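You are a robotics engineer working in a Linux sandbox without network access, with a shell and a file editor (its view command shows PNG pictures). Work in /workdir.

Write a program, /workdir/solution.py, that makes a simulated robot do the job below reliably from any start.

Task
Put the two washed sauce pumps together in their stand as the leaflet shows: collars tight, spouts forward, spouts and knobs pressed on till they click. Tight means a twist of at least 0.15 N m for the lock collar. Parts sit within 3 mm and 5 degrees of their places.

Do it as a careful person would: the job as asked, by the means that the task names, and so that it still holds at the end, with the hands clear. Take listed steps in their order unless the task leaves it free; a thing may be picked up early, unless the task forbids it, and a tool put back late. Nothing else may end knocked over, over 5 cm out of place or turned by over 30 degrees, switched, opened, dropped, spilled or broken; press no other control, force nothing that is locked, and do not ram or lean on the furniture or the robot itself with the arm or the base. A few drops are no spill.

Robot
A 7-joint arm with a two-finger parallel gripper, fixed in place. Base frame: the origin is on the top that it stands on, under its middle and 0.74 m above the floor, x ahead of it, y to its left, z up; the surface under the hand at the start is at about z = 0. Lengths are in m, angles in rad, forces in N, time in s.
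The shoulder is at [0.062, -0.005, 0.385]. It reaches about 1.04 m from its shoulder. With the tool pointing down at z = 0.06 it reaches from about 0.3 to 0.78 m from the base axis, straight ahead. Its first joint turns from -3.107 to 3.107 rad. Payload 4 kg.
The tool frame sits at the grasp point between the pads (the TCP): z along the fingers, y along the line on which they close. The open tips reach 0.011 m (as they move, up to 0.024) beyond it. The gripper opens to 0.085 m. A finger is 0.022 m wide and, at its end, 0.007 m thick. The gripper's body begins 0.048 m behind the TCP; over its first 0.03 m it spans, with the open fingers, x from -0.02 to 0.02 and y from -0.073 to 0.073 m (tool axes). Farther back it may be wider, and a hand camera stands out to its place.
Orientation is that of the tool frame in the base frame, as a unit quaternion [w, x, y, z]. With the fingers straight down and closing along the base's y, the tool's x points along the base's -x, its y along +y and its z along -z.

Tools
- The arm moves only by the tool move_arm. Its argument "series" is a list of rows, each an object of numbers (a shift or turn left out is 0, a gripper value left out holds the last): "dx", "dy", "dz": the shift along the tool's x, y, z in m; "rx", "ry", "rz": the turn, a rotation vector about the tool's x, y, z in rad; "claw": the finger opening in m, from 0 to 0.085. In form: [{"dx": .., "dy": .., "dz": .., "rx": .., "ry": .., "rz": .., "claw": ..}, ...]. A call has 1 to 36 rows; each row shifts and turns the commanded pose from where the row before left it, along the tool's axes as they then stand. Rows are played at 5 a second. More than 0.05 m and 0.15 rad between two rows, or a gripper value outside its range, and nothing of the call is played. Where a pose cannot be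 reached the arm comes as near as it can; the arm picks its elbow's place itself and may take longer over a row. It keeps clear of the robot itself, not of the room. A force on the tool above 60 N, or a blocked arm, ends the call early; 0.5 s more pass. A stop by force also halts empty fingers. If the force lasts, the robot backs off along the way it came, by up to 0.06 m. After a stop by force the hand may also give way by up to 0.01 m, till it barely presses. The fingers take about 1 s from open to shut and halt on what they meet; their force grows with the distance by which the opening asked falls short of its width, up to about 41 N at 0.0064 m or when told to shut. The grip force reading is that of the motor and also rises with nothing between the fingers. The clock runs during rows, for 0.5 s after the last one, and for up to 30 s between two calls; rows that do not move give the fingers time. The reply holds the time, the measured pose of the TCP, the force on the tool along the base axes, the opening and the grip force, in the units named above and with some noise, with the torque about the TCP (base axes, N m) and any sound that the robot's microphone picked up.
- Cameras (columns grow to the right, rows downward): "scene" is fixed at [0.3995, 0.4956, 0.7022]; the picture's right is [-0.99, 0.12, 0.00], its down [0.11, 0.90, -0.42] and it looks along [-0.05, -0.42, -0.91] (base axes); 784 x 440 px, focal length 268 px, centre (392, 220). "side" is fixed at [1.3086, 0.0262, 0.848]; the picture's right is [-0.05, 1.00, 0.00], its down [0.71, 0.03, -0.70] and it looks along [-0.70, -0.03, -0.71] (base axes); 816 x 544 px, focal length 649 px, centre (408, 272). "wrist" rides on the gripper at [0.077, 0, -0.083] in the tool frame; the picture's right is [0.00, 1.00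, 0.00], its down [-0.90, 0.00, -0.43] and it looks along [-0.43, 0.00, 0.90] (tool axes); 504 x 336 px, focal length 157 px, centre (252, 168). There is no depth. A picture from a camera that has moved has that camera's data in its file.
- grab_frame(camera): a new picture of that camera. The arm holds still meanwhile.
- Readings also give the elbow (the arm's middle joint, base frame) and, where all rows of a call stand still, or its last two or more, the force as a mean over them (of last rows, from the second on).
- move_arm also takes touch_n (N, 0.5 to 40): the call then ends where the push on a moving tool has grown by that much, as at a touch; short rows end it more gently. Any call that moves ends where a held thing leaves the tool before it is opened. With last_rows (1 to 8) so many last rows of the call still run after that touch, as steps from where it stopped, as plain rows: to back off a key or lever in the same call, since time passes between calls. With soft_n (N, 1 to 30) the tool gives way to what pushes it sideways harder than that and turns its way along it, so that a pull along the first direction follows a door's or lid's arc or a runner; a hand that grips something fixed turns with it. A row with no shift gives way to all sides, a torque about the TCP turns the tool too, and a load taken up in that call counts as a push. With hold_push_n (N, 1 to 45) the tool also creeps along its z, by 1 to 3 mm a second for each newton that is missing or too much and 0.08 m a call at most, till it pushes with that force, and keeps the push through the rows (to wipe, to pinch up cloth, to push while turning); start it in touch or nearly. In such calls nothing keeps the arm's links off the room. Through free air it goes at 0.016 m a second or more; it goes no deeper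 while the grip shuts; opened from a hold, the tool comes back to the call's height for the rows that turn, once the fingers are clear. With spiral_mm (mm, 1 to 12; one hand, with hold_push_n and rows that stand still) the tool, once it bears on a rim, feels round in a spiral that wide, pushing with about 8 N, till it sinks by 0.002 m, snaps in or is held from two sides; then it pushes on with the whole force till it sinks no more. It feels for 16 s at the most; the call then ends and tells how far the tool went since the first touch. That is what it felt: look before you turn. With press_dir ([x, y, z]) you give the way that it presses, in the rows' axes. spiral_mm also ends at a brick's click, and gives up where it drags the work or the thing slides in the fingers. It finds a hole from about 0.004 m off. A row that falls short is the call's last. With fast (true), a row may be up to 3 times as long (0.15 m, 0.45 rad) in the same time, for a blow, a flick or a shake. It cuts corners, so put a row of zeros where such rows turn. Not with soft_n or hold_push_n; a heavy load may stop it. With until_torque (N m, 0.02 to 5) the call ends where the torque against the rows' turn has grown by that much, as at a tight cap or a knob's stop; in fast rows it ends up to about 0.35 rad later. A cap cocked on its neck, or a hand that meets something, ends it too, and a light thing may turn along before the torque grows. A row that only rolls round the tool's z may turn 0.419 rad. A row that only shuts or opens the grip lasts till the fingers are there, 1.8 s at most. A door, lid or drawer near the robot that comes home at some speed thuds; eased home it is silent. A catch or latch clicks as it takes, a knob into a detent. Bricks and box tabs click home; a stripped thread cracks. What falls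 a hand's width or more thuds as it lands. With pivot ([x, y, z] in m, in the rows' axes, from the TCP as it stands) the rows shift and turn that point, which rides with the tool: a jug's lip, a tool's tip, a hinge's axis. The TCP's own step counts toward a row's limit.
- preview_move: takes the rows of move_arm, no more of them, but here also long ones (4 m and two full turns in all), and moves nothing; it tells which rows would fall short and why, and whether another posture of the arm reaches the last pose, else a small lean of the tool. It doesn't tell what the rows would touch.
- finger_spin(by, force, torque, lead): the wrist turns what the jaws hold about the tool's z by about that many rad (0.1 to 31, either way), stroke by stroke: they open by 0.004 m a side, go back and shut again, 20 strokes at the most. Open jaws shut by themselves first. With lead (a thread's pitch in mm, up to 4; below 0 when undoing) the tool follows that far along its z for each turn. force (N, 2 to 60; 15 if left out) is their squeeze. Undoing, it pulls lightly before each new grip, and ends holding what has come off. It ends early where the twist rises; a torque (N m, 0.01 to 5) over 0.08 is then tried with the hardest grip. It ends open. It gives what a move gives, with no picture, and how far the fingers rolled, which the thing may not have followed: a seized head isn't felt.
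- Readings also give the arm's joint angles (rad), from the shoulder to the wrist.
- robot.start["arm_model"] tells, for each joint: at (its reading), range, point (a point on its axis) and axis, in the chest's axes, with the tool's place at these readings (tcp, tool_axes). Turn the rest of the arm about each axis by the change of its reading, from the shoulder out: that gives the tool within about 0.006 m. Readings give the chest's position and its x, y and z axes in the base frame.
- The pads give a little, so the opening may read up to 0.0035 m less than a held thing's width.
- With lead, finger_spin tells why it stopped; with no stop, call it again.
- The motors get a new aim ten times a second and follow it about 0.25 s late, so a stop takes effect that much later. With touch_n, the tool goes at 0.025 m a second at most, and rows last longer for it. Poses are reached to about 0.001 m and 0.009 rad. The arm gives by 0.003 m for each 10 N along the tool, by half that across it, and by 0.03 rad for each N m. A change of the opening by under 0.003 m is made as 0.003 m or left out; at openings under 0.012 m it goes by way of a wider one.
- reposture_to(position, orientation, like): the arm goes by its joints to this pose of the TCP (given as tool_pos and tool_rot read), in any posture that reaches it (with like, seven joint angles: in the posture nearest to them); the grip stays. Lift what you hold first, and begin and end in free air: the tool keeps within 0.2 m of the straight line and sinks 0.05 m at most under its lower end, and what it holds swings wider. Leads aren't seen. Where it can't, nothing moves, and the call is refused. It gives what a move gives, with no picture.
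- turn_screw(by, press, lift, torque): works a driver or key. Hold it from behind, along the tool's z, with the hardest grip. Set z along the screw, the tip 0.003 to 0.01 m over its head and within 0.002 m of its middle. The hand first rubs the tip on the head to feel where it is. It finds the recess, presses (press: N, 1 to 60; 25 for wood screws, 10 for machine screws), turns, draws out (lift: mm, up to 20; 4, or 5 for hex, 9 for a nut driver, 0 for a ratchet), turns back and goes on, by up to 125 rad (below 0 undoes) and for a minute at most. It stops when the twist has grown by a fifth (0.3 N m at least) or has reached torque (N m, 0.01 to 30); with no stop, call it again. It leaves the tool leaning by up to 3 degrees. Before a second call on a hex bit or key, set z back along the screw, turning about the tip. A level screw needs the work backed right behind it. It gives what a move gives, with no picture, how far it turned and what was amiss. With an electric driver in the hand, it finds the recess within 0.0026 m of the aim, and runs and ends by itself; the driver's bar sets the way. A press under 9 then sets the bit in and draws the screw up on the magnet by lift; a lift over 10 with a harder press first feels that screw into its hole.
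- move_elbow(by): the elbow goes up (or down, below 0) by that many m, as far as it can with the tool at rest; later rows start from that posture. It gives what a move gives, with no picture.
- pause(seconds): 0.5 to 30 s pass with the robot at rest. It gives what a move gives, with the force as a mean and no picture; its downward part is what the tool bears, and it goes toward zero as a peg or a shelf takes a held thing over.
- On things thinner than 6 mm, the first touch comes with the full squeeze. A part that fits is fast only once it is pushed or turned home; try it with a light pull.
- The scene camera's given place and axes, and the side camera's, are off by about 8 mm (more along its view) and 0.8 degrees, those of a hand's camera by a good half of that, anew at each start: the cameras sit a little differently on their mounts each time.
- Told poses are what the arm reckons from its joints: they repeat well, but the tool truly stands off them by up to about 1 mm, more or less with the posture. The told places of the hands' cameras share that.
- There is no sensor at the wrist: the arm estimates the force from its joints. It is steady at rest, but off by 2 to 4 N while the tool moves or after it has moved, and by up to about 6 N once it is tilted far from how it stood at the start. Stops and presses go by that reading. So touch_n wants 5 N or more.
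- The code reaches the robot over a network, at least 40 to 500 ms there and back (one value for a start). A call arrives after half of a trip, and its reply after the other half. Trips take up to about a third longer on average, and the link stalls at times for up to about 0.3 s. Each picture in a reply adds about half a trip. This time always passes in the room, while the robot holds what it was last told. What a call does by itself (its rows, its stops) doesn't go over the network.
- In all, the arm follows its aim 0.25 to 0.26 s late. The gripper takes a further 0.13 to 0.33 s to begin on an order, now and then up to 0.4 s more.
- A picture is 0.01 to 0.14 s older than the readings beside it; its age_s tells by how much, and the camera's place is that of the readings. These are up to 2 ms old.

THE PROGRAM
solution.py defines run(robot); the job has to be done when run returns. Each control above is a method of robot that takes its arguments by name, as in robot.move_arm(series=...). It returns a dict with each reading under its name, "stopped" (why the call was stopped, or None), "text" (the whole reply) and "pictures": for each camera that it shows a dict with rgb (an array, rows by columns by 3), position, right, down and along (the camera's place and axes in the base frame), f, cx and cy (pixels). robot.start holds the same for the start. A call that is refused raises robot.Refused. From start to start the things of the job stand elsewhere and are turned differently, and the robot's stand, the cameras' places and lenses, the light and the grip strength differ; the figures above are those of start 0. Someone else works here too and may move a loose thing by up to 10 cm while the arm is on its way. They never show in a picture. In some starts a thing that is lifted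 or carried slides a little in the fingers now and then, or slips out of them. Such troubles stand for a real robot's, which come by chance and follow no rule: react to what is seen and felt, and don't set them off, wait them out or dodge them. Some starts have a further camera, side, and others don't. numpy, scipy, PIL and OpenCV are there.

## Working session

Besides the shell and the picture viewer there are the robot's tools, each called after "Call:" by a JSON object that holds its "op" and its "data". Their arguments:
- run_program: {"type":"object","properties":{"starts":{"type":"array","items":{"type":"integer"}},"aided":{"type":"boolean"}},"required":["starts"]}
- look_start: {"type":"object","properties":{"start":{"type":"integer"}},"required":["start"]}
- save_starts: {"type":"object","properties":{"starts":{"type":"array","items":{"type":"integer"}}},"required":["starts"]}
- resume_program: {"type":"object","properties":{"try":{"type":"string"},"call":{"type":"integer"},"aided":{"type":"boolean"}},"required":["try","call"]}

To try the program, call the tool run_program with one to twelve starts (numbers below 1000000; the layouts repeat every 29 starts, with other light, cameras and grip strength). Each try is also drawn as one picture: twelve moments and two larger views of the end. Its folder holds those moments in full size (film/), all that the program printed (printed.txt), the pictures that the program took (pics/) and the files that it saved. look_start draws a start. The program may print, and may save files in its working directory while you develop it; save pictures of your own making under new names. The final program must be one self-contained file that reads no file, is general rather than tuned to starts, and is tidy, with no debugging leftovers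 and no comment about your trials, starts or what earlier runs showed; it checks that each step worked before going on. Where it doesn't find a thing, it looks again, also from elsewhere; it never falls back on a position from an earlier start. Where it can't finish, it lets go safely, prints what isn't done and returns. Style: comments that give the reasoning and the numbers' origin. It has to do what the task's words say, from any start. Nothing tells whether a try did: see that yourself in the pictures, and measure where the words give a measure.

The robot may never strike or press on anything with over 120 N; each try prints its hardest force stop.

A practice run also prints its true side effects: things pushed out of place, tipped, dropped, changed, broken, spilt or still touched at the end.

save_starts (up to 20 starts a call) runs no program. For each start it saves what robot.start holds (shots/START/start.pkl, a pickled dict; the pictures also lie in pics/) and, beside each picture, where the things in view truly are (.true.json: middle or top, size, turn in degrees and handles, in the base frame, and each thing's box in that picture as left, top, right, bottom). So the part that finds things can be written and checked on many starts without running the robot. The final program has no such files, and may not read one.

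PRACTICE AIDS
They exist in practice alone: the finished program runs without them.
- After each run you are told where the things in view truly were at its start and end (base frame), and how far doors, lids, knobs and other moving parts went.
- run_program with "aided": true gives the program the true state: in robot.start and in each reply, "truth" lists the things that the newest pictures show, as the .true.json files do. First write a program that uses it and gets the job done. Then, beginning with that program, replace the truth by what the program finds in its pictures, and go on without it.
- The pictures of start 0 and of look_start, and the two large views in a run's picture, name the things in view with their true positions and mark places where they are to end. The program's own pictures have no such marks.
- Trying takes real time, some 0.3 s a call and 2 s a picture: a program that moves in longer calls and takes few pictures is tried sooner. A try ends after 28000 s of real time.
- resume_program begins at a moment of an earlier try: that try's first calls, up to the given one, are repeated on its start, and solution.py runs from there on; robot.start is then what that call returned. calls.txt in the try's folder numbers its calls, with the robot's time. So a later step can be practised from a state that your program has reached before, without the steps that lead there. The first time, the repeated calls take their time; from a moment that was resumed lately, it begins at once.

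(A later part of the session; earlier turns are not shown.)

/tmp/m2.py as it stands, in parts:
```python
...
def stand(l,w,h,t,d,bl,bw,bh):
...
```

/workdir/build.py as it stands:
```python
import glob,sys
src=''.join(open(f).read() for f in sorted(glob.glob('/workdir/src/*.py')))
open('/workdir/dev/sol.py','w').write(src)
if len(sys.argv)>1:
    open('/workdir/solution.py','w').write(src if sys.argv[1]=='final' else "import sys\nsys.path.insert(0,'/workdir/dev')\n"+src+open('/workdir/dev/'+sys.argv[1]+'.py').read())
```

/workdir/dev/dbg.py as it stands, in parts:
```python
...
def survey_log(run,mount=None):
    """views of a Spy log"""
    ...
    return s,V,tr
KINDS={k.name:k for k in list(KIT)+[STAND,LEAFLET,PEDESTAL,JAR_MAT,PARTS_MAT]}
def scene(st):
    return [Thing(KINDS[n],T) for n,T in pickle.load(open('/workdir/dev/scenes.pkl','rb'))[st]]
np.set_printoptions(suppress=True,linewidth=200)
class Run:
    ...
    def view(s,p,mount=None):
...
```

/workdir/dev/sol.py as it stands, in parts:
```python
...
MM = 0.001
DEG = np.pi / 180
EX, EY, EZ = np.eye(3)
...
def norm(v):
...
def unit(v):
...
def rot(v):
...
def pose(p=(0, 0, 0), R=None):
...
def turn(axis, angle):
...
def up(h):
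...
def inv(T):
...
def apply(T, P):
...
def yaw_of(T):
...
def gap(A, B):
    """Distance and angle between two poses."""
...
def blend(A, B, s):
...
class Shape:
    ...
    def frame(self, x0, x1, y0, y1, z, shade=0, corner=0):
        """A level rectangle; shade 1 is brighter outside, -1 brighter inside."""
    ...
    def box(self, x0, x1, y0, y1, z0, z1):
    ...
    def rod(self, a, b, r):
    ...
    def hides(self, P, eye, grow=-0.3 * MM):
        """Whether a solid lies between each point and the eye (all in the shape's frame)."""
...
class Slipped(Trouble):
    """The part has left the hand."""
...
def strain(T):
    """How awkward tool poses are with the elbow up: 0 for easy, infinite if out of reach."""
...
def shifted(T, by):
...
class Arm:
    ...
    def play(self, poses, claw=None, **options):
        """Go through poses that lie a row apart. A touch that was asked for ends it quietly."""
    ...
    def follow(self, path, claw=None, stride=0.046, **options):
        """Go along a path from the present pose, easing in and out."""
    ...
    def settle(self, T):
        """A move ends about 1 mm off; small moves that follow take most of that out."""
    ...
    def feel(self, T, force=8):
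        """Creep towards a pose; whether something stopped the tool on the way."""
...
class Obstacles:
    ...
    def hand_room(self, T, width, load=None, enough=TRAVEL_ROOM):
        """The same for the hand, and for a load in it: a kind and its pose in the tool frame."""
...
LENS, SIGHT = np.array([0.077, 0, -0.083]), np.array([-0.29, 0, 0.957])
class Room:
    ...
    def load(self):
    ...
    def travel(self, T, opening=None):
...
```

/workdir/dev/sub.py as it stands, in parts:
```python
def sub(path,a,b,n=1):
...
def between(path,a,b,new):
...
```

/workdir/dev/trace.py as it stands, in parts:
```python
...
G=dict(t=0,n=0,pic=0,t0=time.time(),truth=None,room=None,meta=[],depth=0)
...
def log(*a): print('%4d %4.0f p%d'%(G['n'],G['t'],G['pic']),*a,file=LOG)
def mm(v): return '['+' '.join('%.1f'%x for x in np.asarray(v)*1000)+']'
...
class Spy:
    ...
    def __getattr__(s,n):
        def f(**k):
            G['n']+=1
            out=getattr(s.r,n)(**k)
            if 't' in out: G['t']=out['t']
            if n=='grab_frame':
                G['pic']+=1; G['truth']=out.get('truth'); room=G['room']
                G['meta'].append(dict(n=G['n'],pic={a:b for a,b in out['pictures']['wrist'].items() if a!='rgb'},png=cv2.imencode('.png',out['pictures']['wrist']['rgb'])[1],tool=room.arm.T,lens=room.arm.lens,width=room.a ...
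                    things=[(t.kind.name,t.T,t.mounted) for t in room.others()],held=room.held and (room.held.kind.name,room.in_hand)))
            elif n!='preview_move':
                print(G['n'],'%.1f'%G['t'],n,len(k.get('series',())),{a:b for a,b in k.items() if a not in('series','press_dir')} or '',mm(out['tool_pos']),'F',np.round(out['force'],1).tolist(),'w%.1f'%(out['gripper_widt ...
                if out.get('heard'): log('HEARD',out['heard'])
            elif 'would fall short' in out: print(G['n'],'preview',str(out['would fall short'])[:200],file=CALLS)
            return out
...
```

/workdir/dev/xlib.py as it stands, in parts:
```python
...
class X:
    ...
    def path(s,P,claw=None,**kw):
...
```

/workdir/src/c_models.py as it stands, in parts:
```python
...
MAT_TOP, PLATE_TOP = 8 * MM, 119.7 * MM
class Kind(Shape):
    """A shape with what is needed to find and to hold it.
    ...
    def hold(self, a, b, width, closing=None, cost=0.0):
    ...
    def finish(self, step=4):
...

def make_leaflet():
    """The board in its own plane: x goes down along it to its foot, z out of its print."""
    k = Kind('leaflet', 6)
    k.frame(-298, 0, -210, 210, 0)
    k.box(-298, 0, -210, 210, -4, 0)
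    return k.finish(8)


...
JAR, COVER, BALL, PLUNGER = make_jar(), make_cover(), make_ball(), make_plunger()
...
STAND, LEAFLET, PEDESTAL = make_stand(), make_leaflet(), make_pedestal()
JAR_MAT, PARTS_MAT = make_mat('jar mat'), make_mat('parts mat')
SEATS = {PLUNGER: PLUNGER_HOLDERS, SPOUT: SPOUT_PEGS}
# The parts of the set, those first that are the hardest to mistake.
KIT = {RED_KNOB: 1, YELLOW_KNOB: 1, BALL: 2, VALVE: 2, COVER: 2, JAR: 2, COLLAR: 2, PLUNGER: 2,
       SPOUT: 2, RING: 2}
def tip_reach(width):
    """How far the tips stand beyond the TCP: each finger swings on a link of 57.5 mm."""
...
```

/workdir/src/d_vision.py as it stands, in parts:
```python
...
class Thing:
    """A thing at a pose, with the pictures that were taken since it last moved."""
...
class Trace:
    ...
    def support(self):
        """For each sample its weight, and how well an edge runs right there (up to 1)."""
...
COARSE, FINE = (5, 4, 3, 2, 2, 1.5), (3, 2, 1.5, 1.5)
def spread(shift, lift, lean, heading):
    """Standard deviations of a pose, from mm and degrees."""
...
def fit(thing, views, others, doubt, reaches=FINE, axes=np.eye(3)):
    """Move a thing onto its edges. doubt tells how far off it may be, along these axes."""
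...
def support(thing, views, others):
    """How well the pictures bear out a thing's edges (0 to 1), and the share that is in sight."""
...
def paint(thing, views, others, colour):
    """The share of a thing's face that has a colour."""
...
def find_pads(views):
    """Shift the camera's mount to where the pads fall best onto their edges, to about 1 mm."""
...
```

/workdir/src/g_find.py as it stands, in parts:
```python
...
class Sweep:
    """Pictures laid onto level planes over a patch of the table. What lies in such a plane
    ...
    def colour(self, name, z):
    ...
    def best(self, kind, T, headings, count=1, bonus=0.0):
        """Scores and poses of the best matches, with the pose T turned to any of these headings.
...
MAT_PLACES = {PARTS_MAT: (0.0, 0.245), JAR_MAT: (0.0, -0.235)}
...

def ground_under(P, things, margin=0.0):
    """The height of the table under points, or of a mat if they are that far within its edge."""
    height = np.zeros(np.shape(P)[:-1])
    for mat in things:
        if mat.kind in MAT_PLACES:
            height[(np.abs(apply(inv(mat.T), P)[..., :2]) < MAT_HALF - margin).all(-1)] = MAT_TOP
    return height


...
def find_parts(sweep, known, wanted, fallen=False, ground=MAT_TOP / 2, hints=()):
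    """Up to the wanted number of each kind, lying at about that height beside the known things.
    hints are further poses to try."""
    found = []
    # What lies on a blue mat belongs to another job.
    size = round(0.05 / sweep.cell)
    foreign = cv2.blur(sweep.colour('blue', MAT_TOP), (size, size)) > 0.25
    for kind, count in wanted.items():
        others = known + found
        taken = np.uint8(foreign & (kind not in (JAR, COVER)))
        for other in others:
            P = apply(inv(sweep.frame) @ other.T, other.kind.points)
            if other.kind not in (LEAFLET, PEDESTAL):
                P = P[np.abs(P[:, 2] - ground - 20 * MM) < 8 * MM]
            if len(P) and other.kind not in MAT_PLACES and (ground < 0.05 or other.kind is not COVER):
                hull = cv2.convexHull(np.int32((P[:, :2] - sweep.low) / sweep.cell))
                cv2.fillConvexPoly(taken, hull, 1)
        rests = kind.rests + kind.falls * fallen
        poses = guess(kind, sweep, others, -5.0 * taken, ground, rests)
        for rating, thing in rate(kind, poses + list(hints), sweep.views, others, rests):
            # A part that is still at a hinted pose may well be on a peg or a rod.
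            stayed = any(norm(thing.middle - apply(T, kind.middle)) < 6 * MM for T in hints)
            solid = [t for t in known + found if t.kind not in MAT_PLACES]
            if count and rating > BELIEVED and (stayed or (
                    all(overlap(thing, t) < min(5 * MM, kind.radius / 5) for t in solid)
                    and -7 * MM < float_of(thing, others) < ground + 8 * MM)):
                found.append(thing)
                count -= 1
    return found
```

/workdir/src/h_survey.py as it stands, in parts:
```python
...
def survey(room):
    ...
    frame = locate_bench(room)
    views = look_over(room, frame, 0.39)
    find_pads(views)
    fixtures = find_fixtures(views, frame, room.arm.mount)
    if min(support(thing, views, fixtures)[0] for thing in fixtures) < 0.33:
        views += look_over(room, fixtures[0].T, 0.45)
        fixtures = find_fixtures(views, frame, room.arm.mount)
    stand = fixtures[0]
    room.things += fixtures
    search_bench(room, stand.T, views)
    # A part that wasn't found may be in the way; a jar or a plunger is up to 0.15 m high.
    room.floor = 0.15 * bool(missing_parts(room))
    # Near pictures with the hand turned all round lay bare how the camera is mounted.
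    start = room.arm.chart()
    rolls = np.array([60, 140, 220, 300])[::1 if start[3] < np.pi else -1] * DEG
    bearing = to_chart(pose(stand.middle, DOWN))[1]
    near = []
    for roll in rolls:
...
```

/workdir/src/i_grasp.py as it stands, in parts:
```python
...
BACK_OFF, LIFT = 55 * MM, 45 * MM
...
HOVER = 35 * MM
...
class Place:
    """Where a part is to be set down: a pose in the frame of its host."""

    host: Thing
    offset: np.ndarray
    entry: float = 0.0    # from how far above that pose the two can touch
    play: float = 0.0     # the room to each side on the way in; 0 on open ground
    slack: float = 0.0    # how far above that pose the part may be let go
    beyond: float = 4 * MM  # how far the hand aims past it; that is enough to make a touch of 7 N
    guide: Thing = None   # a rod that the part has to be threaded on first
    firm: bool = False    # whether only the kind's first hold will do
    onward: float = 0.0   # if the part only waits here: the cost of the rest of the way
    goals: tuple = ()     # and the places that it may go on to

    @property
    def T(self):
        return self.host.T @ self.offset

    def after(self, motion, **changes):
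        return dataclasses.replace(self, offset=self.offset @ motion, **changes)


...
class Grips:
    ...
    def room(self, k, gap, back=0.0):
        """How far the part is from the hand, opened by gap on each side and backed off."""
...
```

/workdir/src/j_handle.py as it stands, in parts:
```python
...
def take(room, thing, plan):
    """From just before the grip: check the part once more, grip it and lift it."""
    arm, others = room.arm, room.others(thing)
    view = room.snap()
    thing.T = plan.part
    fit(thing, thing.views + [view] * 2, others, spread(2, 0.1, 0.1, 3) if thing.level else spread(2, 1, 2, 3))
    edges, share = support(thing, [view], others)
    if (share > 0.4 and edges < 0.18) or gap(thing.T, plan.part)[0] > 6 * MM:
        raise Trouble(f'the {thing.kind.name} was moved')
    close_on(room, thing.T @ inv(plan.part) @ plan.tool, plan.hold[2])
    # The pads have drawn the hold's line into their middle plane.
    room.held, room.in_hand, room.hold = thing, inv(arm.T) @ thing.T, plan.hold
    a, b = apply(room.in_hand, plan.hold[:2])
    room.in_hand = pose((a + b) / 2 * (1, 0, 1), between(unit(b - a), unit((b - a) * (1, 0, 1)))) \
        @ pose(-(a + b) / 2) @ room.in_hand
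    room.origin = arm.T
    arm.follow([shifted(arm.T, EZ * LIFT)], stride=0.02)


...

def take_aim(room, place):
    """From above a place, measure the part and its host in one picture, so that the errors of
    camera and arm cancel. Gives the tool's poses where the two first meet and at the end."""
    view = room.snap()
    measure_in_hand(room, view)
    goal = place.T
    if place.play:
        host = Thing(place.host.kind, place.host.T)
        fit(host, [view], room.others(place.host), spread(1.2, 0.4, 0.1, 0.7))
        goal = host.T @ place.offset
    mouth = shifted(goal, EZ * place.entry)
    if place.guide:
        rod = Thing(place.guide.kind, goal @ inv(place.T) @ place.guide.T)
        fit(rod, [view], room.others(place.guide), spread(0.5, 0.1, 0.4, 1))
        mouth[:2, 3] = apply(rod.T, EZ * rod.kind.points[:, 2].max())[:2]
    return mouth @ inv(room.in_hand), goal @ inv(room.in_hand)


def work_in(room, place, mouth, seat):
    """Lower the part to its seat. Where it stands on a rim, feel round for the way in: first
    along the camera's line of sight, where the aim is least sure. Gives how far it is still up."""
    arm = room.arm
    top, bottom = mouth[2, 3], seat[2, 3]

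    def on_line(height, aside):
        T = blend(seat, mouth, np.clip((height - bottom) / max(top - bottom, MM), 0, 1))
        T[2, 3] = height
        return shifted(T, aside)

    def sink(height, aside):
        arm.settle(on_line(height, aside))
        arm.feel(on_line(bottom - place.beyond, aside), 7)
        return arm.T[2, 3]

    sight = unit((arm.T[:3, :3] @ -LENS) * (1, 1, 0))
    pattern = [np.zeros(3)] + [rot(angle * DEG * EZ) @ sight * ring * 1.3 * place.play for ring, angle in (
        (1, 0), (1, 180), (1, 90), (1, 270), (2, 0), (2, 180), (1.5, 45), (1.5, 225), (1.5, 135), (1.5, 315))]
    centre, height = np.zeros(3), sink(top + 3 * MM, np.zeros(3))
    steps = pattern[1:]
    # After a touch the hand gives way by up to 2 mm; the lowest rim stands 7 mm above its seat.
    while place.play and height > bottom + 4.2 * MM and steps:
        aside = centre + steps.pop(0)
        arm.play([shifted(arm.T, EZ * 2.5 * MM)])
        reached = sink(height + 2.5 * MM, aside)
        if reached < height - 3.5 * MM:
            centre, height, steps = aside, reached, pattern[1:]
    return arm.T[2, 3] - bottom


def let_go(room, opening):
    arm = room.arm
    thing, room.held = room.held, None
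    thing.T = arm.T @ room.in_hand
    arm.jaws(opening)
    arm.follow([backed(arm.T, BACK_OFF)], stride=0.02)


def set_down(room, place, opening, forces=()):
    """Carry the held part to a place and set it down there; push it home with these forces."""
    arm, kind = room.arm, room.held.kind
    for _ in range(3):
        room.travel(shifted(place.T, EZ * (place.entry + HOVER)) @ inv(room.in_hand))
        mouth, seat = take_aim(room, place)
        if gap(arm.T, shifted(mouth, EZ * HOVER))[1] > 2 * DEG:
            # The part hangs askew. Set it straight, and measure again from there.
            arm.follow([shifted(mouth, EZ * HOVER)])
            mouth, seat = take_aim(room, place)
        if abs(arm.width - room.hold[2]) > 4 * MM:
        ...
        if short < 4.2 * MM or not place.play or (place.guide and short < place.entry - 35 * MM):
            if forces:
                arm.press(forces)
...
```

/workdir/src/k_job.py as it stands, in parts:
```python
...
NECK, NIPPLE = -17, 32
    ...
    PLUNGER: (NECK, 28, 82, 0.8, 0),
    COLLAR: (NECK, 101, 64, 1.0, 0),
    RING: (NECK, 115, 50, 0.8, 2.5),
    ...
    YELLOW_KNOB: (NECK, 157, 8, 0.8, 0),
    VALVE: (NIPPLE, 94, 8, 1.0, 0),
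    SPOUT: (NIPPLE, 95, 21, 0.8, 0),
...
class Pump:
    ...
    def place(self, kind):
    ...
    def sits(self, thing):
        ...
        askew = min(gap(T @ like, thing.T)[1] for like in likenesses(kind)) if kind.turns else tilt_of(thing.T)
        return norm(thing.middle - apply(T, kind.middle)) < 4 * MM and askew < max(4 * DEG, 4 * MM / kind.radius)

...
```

View /tmp/a.png

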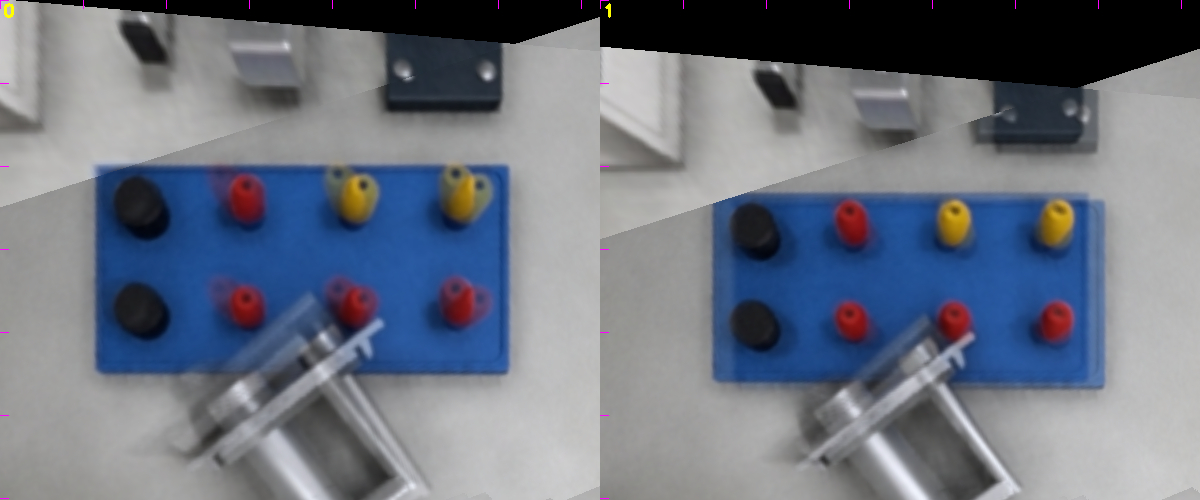

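```bash
cd /workdir && python3 - <<'E'
import sys; sys.path.insert(0,'/workdir/dev')
from sub import *
f='src/c_models.py'
sub(f,'''def make_leaflet():''','''def make_blue_mat():
    """The nearest thing of the job next door: a mat with eight jets and caps standing on it."""
    k = Kind('blue mat', 5, 1, colour='blue')
    k.frame(-124, 124, -62, 62, 6, shade=1, corner=3)
    k.box(-124, 124, -62, 62, 0, 6)
    for x, y in itertools.product((-93, -31, 31, 93), (-31, 31)):
        k.rod((x, y, 6), (x, y, 35), 14 if x == -93 else 11)
    return k.finish(6)


def make_surroundings():
    """What the hand keeps out of at both ends of the bench, in the stand's frame: the rest of
    the job next door with its leaflet, and the trolley with its tumblers."""
    k = Kind('surroundings', 6)
    k.box(-320, -40, -900, -630, 0, 120)
    k.box(-520, -320, -900, -620, 0, 280)
    k.box(-500, 60, 620, 900, 0, 200)
    return k.finish(25)


def make_leaflet():''')
sub(f,'''SEATS = {''','''BLUE_MAT, SURROUNDINGS = make_blue_mat(), make_surroundings()
SEATS = {''')
f='src/g_find.py'
sub(f,'''def ground_under(''','''def find_neighbours(views, stand):
    """What stands round the job and must not be touched."""
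    sweep = Sweep(views, stand.T, (-0.45, -0.75), (0.1, -0.35), 4 * MM)
    blue = cv2.blur(sweep.colour('blue', MAT_TOP), (60, 30))
    mat = Thing(BLUE_MAT, sweep.best(BLUE_MAT, np.eye(4), np.arange(-9, 10, 1.5) * DEG, 1, 2 * blue)[0][1])
    fit(mat, views, [], spread(5, 0.1, 0.1, 2), COARSE)
    return [Thing(SURROUNDINGS, stand.T)] + [mat] * (paint(mat, views, [], 'blue') > 0.25)


def ground_under(''')
sub(f,"if other.kind not in (LEAFLET, PEDESTAL):","if other.kind not in (LEAFLET, PEDESTAL):")
sub(f,"            if len(P) and other.kind not in MAT_PLACES and (ground < 0.05 or other.kind is not COVER):",
"""            if len(P) and other.kind not in (*MAT_PLACES, SURROUNDINGS, COVER if ground > 0.05 else None):""")
sub('src/h_survey.py','''    room.things += fixtures
''','''    room.things += fixtures + find_neighbours(views, stand)
''')
f='src/j_handle.py'
between(f,'''    # The pads have drawn the hold's line''','''def take_aim''','''    room.held, room.hold, room.origin = thing, plan.hold, arm.T
    room.in_hand = between_pads(inv(arm.T) @ thing.T, plan.hold)
    arm.follow([shifted(arm.T, EZ * LIFT)], stride=0.02)


def between_pads(T, hold):
    """A part's pose in the tool frame, once the pads have drawn its hold into their middle plane."""
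    a, b = apply(T, hold[:2])
    middle, way = (a + b) / 2, unit(b - a)
    return pose(middle * (1, 0, 1), between(way, unit(way * (1, 0, 1)))) @ pose(-middle) @ T


def measure_in_hand(room, view):
    """The part can only have slid along the pads and turned between them."""
    kind, others, axes = room.held.kind, room.others(), view.tool[:3, :3]
    # A small part hardly shows its lean, and has no weight to speak of that would swing it.
    swing = (3 if kind.radius > 35 * MM else 0.5) * DEG
    doubt = np.array([1.2 * MM, 0.3 * MM, 0.5 * MM, 0.5 * DEG, swing, 0.5 * DEG])
    if room.hold[3] is None and kind.turns:
        # Held by a round section, it may also have turned about that.
        doubt[3:] = np.maximum(doubt[3:], 5 * DEG * np.abs(room.in_hand[:3, 2]))
    start, grip = view.held.T, view.tool @ up(tip_reach(room.hold[2]) - 8 * MM)
    fits = []
    for slide, angle in itertools.product((0, 4 * MM, 9 * MM), (0, 9 * DEG, -9 * DEG)):
        view.held.T = shifted(grip @ turn(EY, angle) @ inv(grip) @ start, -EZ * slide)
        loose = (2.5 if slide else 1, 1, 4 if slide else 1, 1, 4 * DEG / swing if angle else 1, 1)
        fit(view.held, [view], others, doubt * loose, COARSE, axes)
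        # A looser fit always looks a little better; a slide, and more so a swing, has to be plain.
        fits.append((support(view.held, [view], others)[0] - 0.05 * bool(slide) - 0.1 * bool(angle), view.held.T))
    room.in_hand = between_pads(inv(view.tool) @ max(fits, key=lambda fit: fit[0])[1], room.hold)
    view.held.T = room.held.T = view.tool @ room.in_hand


def aiming_pose(room, place):
    """The tool's pose over a place; a little aside, if the camera then sees the mouth past the part."""
    over = shifted(place.T, EZ * (place.entry + HOVER)) @ inv(room.in_hand)
    mouth = apply(place.T, [(x * MM, y * MM, place.entry) for x in (-9, 9) for y in (-9, 9)])
    obstacles, away = room.obstacles(), unit(over[:3, 0] * (-1, -1, 0))
    for aside in (0, 10, 20, 30) if place.play else ():
        T = shifted(over, away * aside * MM)
        back = inv(T @ room.in_hand)
        if (not room.held.kind.hides(apply(back, mouth), apply(back @ T, LENS)).any()
                and np.isfinite(strain(T)) and obstacles.hand_room(T, room.arm.width, room.load()) > 8 * MM):
            return T
    return over


''')
between(f,'''def work_in(''','''def let_go''','''def work_in(room, place, mouth, seat):
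    """Lower the part to its seat. Where it stands on a rim, feel round for the way in: first
    along the camera's line of sight, where the aim is least sure. Gives how far it is still up."""
    arm = room.arm

    def on_line(height, aside):
        T = blend(seat, mouth, np.clip((height - seat[2, 3]) / max(place.entry, MM), 0, 1))
        T[2, 3] = height
        return shifted(T, aside)

    def sink(height, aside):
        arm.settle(on_line(height, aside))
        arm.feel(on_line(seat[2, 3] - place.beyond, aside), 7)
        return arm.T[2, 3]

    if place.shallow:
        # Touch the rim on purpose first. No error in height can then pass for being in.
        aside = unit(mouth[:3, 1] * (1, 1, 0)) * 3.5 * MM
        arm.follow([on_line(mouth[2, 3] + 7 * MM, aside)], stride=0.02)
        error = sink(mouth[2, 3] + 7 * MM, aside) - mouth[2, 3]
        if error > -4.5 * MM:
            mouth, seat = shifted(mouth, EZ * error), shifted(seat, EZ * error)
        arm.follow([on_line(mouth[2, 3] + 3 * MM, aside)])
    else:
        arm.follow([shifted(mouth, EZ * 3 * MM)], stride=0.02)
    sight = unit((arm.T[:3, :3] @ -LENS) * (1, 1, 0))
    pattern = [rot(angle * DEG * EZ) @ sight * ring * 1.2 * place.play for ring, angle in (
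        (1, 0), (1, 180), (1, 90), (1, 270), (1.5, 45), (1.5, 225), (1.5, 135), (1.5, 315), (2, 0), (2, 180))]
    centre, steps = np.zeros(3), list(pattern)
    height = sink(mouth[2, 3] + 3 * MM, centre)
    while place.play and height > seat[2, 3] + SEATED and steps:
        aside = centre + steps.pop(0)
        arm.play([shifted(arm.T, EZ * 2.5 * MM)])
        reached = sink(height + 2.5 * MM, aside)
        if reached < height - SEATED:
            centre, height, steps = aside, reached, list(pattern)
    return arm.T[2, 3] - seat[2, 3]


''')
sub(f,'''def work_in(''','''# After a touch the hand gives way by up to 2 mm; the lowest rim stands 8 mm above its seat.
SEATED = 4.2 * MM


def work_in(''')
between(f,'''        room.travel(shifted(place.T, EZ * (place.entry + HOVER)) @ inv(room.in_hand))''','''            if forces:''','''        room.travel(aiming_pose(room, place))
        mouth, seat = take_aim(room, place)
        if gap(arm.T, mouth)[1] > 2 * DEG:
            # The part hangs askew. Set it straight, and measure again from there.
            arm.follow([aiming_pose(room, place)])
            mouth, seat = take_aim(room, place)
        if abs(arm.width - room.hold[2]) > 4 * MM:
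            raise Slipped('the fingers no longer hold the part')
        arm.clicked = False
        if norm((arm.T - mouth)[:2, 3]) > 6 * MM:
            arm.follow([shifted(mouth, EZ * (HOVER - 10 * MM))], stride=0.02)
        short = work_in(room, place, mouth, seat)
        # A part that is well on its rod can't fall off, and finds the rest of the way when let go.
        if short < SEATED or not place.play or (place.guide and short < place.entry - 35 * MM):
''')
f='src/i_grasp.py'
sub(f,'''    def after(self''','''    @property
    def shallow(self):
        return 5 * MM < self.entry < 10 * MM

    def after(self''')
f='src/k_job.py'
sub(f,"VALVE: (NIPPLE, 94, 8, 1.0, 0)","VALVE: (NIPPLE, 94, 8.7, 1.0, 0)")
sub(f,"COLLAR: (NECK, 101, 64, 1.0, 0)","COLLAR: (NECK, 101, 64, 1.2, 0)")
sub(f,"apply(T, kind.middle)) < 4 * MM and","apply(T, kind.middle)) < 5 * MM and")
f='dev/trace.py'
sub(f,"'w%.1f'%(out['gripper_width']*1000),","'w%.1f'%(out['gripper_width']*1000),'e%.2f'%out['elbow'][2],")
sub(f,"                if out.get('heard'): log","""                e=out['elbow']
                if e[2]<0.36 and e[2]<G.get('el',9)-0.03: log('ELBOW',mm(e),np.round(out['joint angles'],1))
                G['el']=min(e[2],G.get('el',9)) if e[2]<0.36 else 9
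                if out.get('heard'): log""")
sub(f,"JAR_MAT,PARTS_MAT]}","JAR_MAT,PARTS_MAT,BLUE_MAT,SURROUNDINGS]}")
sub('dev/dbg.py',"JAR_MAT,PARTS_MAT]}","JAR_MAT,PARTS_MAT,BLUE_MAT,SURROUNDINGS]}")
E
python3 build.py; cd dev; cat > t22.py <<'E'
from dbg import *
import time
ims=[]
for r in sorted(glob.glob('/workdir/runs/01[78]_*')):
    r=r.split('/')[-1]; s,V,tr=survey_log(r); V=V[:10]; find_pads(V); t0=time.time()
    st=[t for t in scene(int(r.split('start')[1])) if t.kind is STAND][0]
    n=find_neighbours(V,st)
    if len(n)>1: D=inv(st.T)@n[1].T; print(r,np.round(D[:2,3],3),round(yaw_of(D)/DEG,1),'paint %.2f'%paint(n[1],V,[],'blue'),np.round(support(n[1],V,[]),2),round(time.time()-t0,1))
    else: print(r,'none')
print(len(SURROUNDINGS.points),len(BLUE_MAT.points),[(k.name,round(k.radius*1000)) for k in KIT])
E
python3 t22.py
```

```text
017_start0 [-0.172 -0.538] 0.6 paint 0.71 [0.59 1.  ] 0.2
017_start12 [-0.177 -0.54 ] 0.9 paint 0.79 [0.64 1.  ] 0.2
017_start2 [-0.177 -0.542] -0.6 paint 0.65 [0.5 1. ] 0.1
017_start23 [-0.176 -0.54 ] -0.3 paint 0.67 [0.54 1.  ] 0.2
017_start6 [-0.18 -0.54] 0.1 paint 0.70 [0.57 1.  ] 0.1
017_start9 [-0.178 -0.537] 0.8 paint 0.78 [0.64 1.  ] 0.2
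018_start1 [-0.18  -0.539] 0.2 paint 0.76 [0.61 1.  ] 0.1
018_start10 [-0.177 -0.543] 0.3 paint 0.70 [0.53 1.  ] 0.1
018_start11 [-0.178 -0.536] -0.2 paint 0.69 [0.44 1.  ] 0.2
018_start3 [-0.173 -0.54 ] -0.7 paint 0.67 [0.45 1.  ] 0.1
018_start4 [-0.18  -0.537] -0.3 paint 0.77 [0.63 1.  ] 0.1
018_start5 [-0.183 -0.537] -0.0 paint 0.80 [0.64 1.  ] 0.1
018_start7 [-0.175 -0.541] 0.3 paint 0.80 [0.58 1.  ] 0.2
018_start8 [-0.179 -0.537] -0.0 paint 0.79 [0.59 1.  ] 0.1
2074 2844 [('red knob', 20), ('yellow knob', 20), ('ball', 9), ('valve', 13), ('cover', 74), ('jar', 82), ('collar', 23), ('plunger', 70), ('spout', 50), ('ring', 14)]
```

```bash
cd /workdir && ls && wc -l src/*.py dev/trace.py build.py
```

```text
build.py
dev
pics
runs
shots
solution.py
src
start0
    99 src/a_base.py
   157 src/b_shape.py
   296 src/c_models.py
   306 src/d_vision.py
   202 src/e_arm.py
   180 src/f_room.py
   310 src/g_find.py
   102 src/h_survey.py
   309 src/i_grasp.py
   281 src/j_handle.py
   355 src/k_job.py
    94 dev/trace.py
     5 build.py
  2696 total
```

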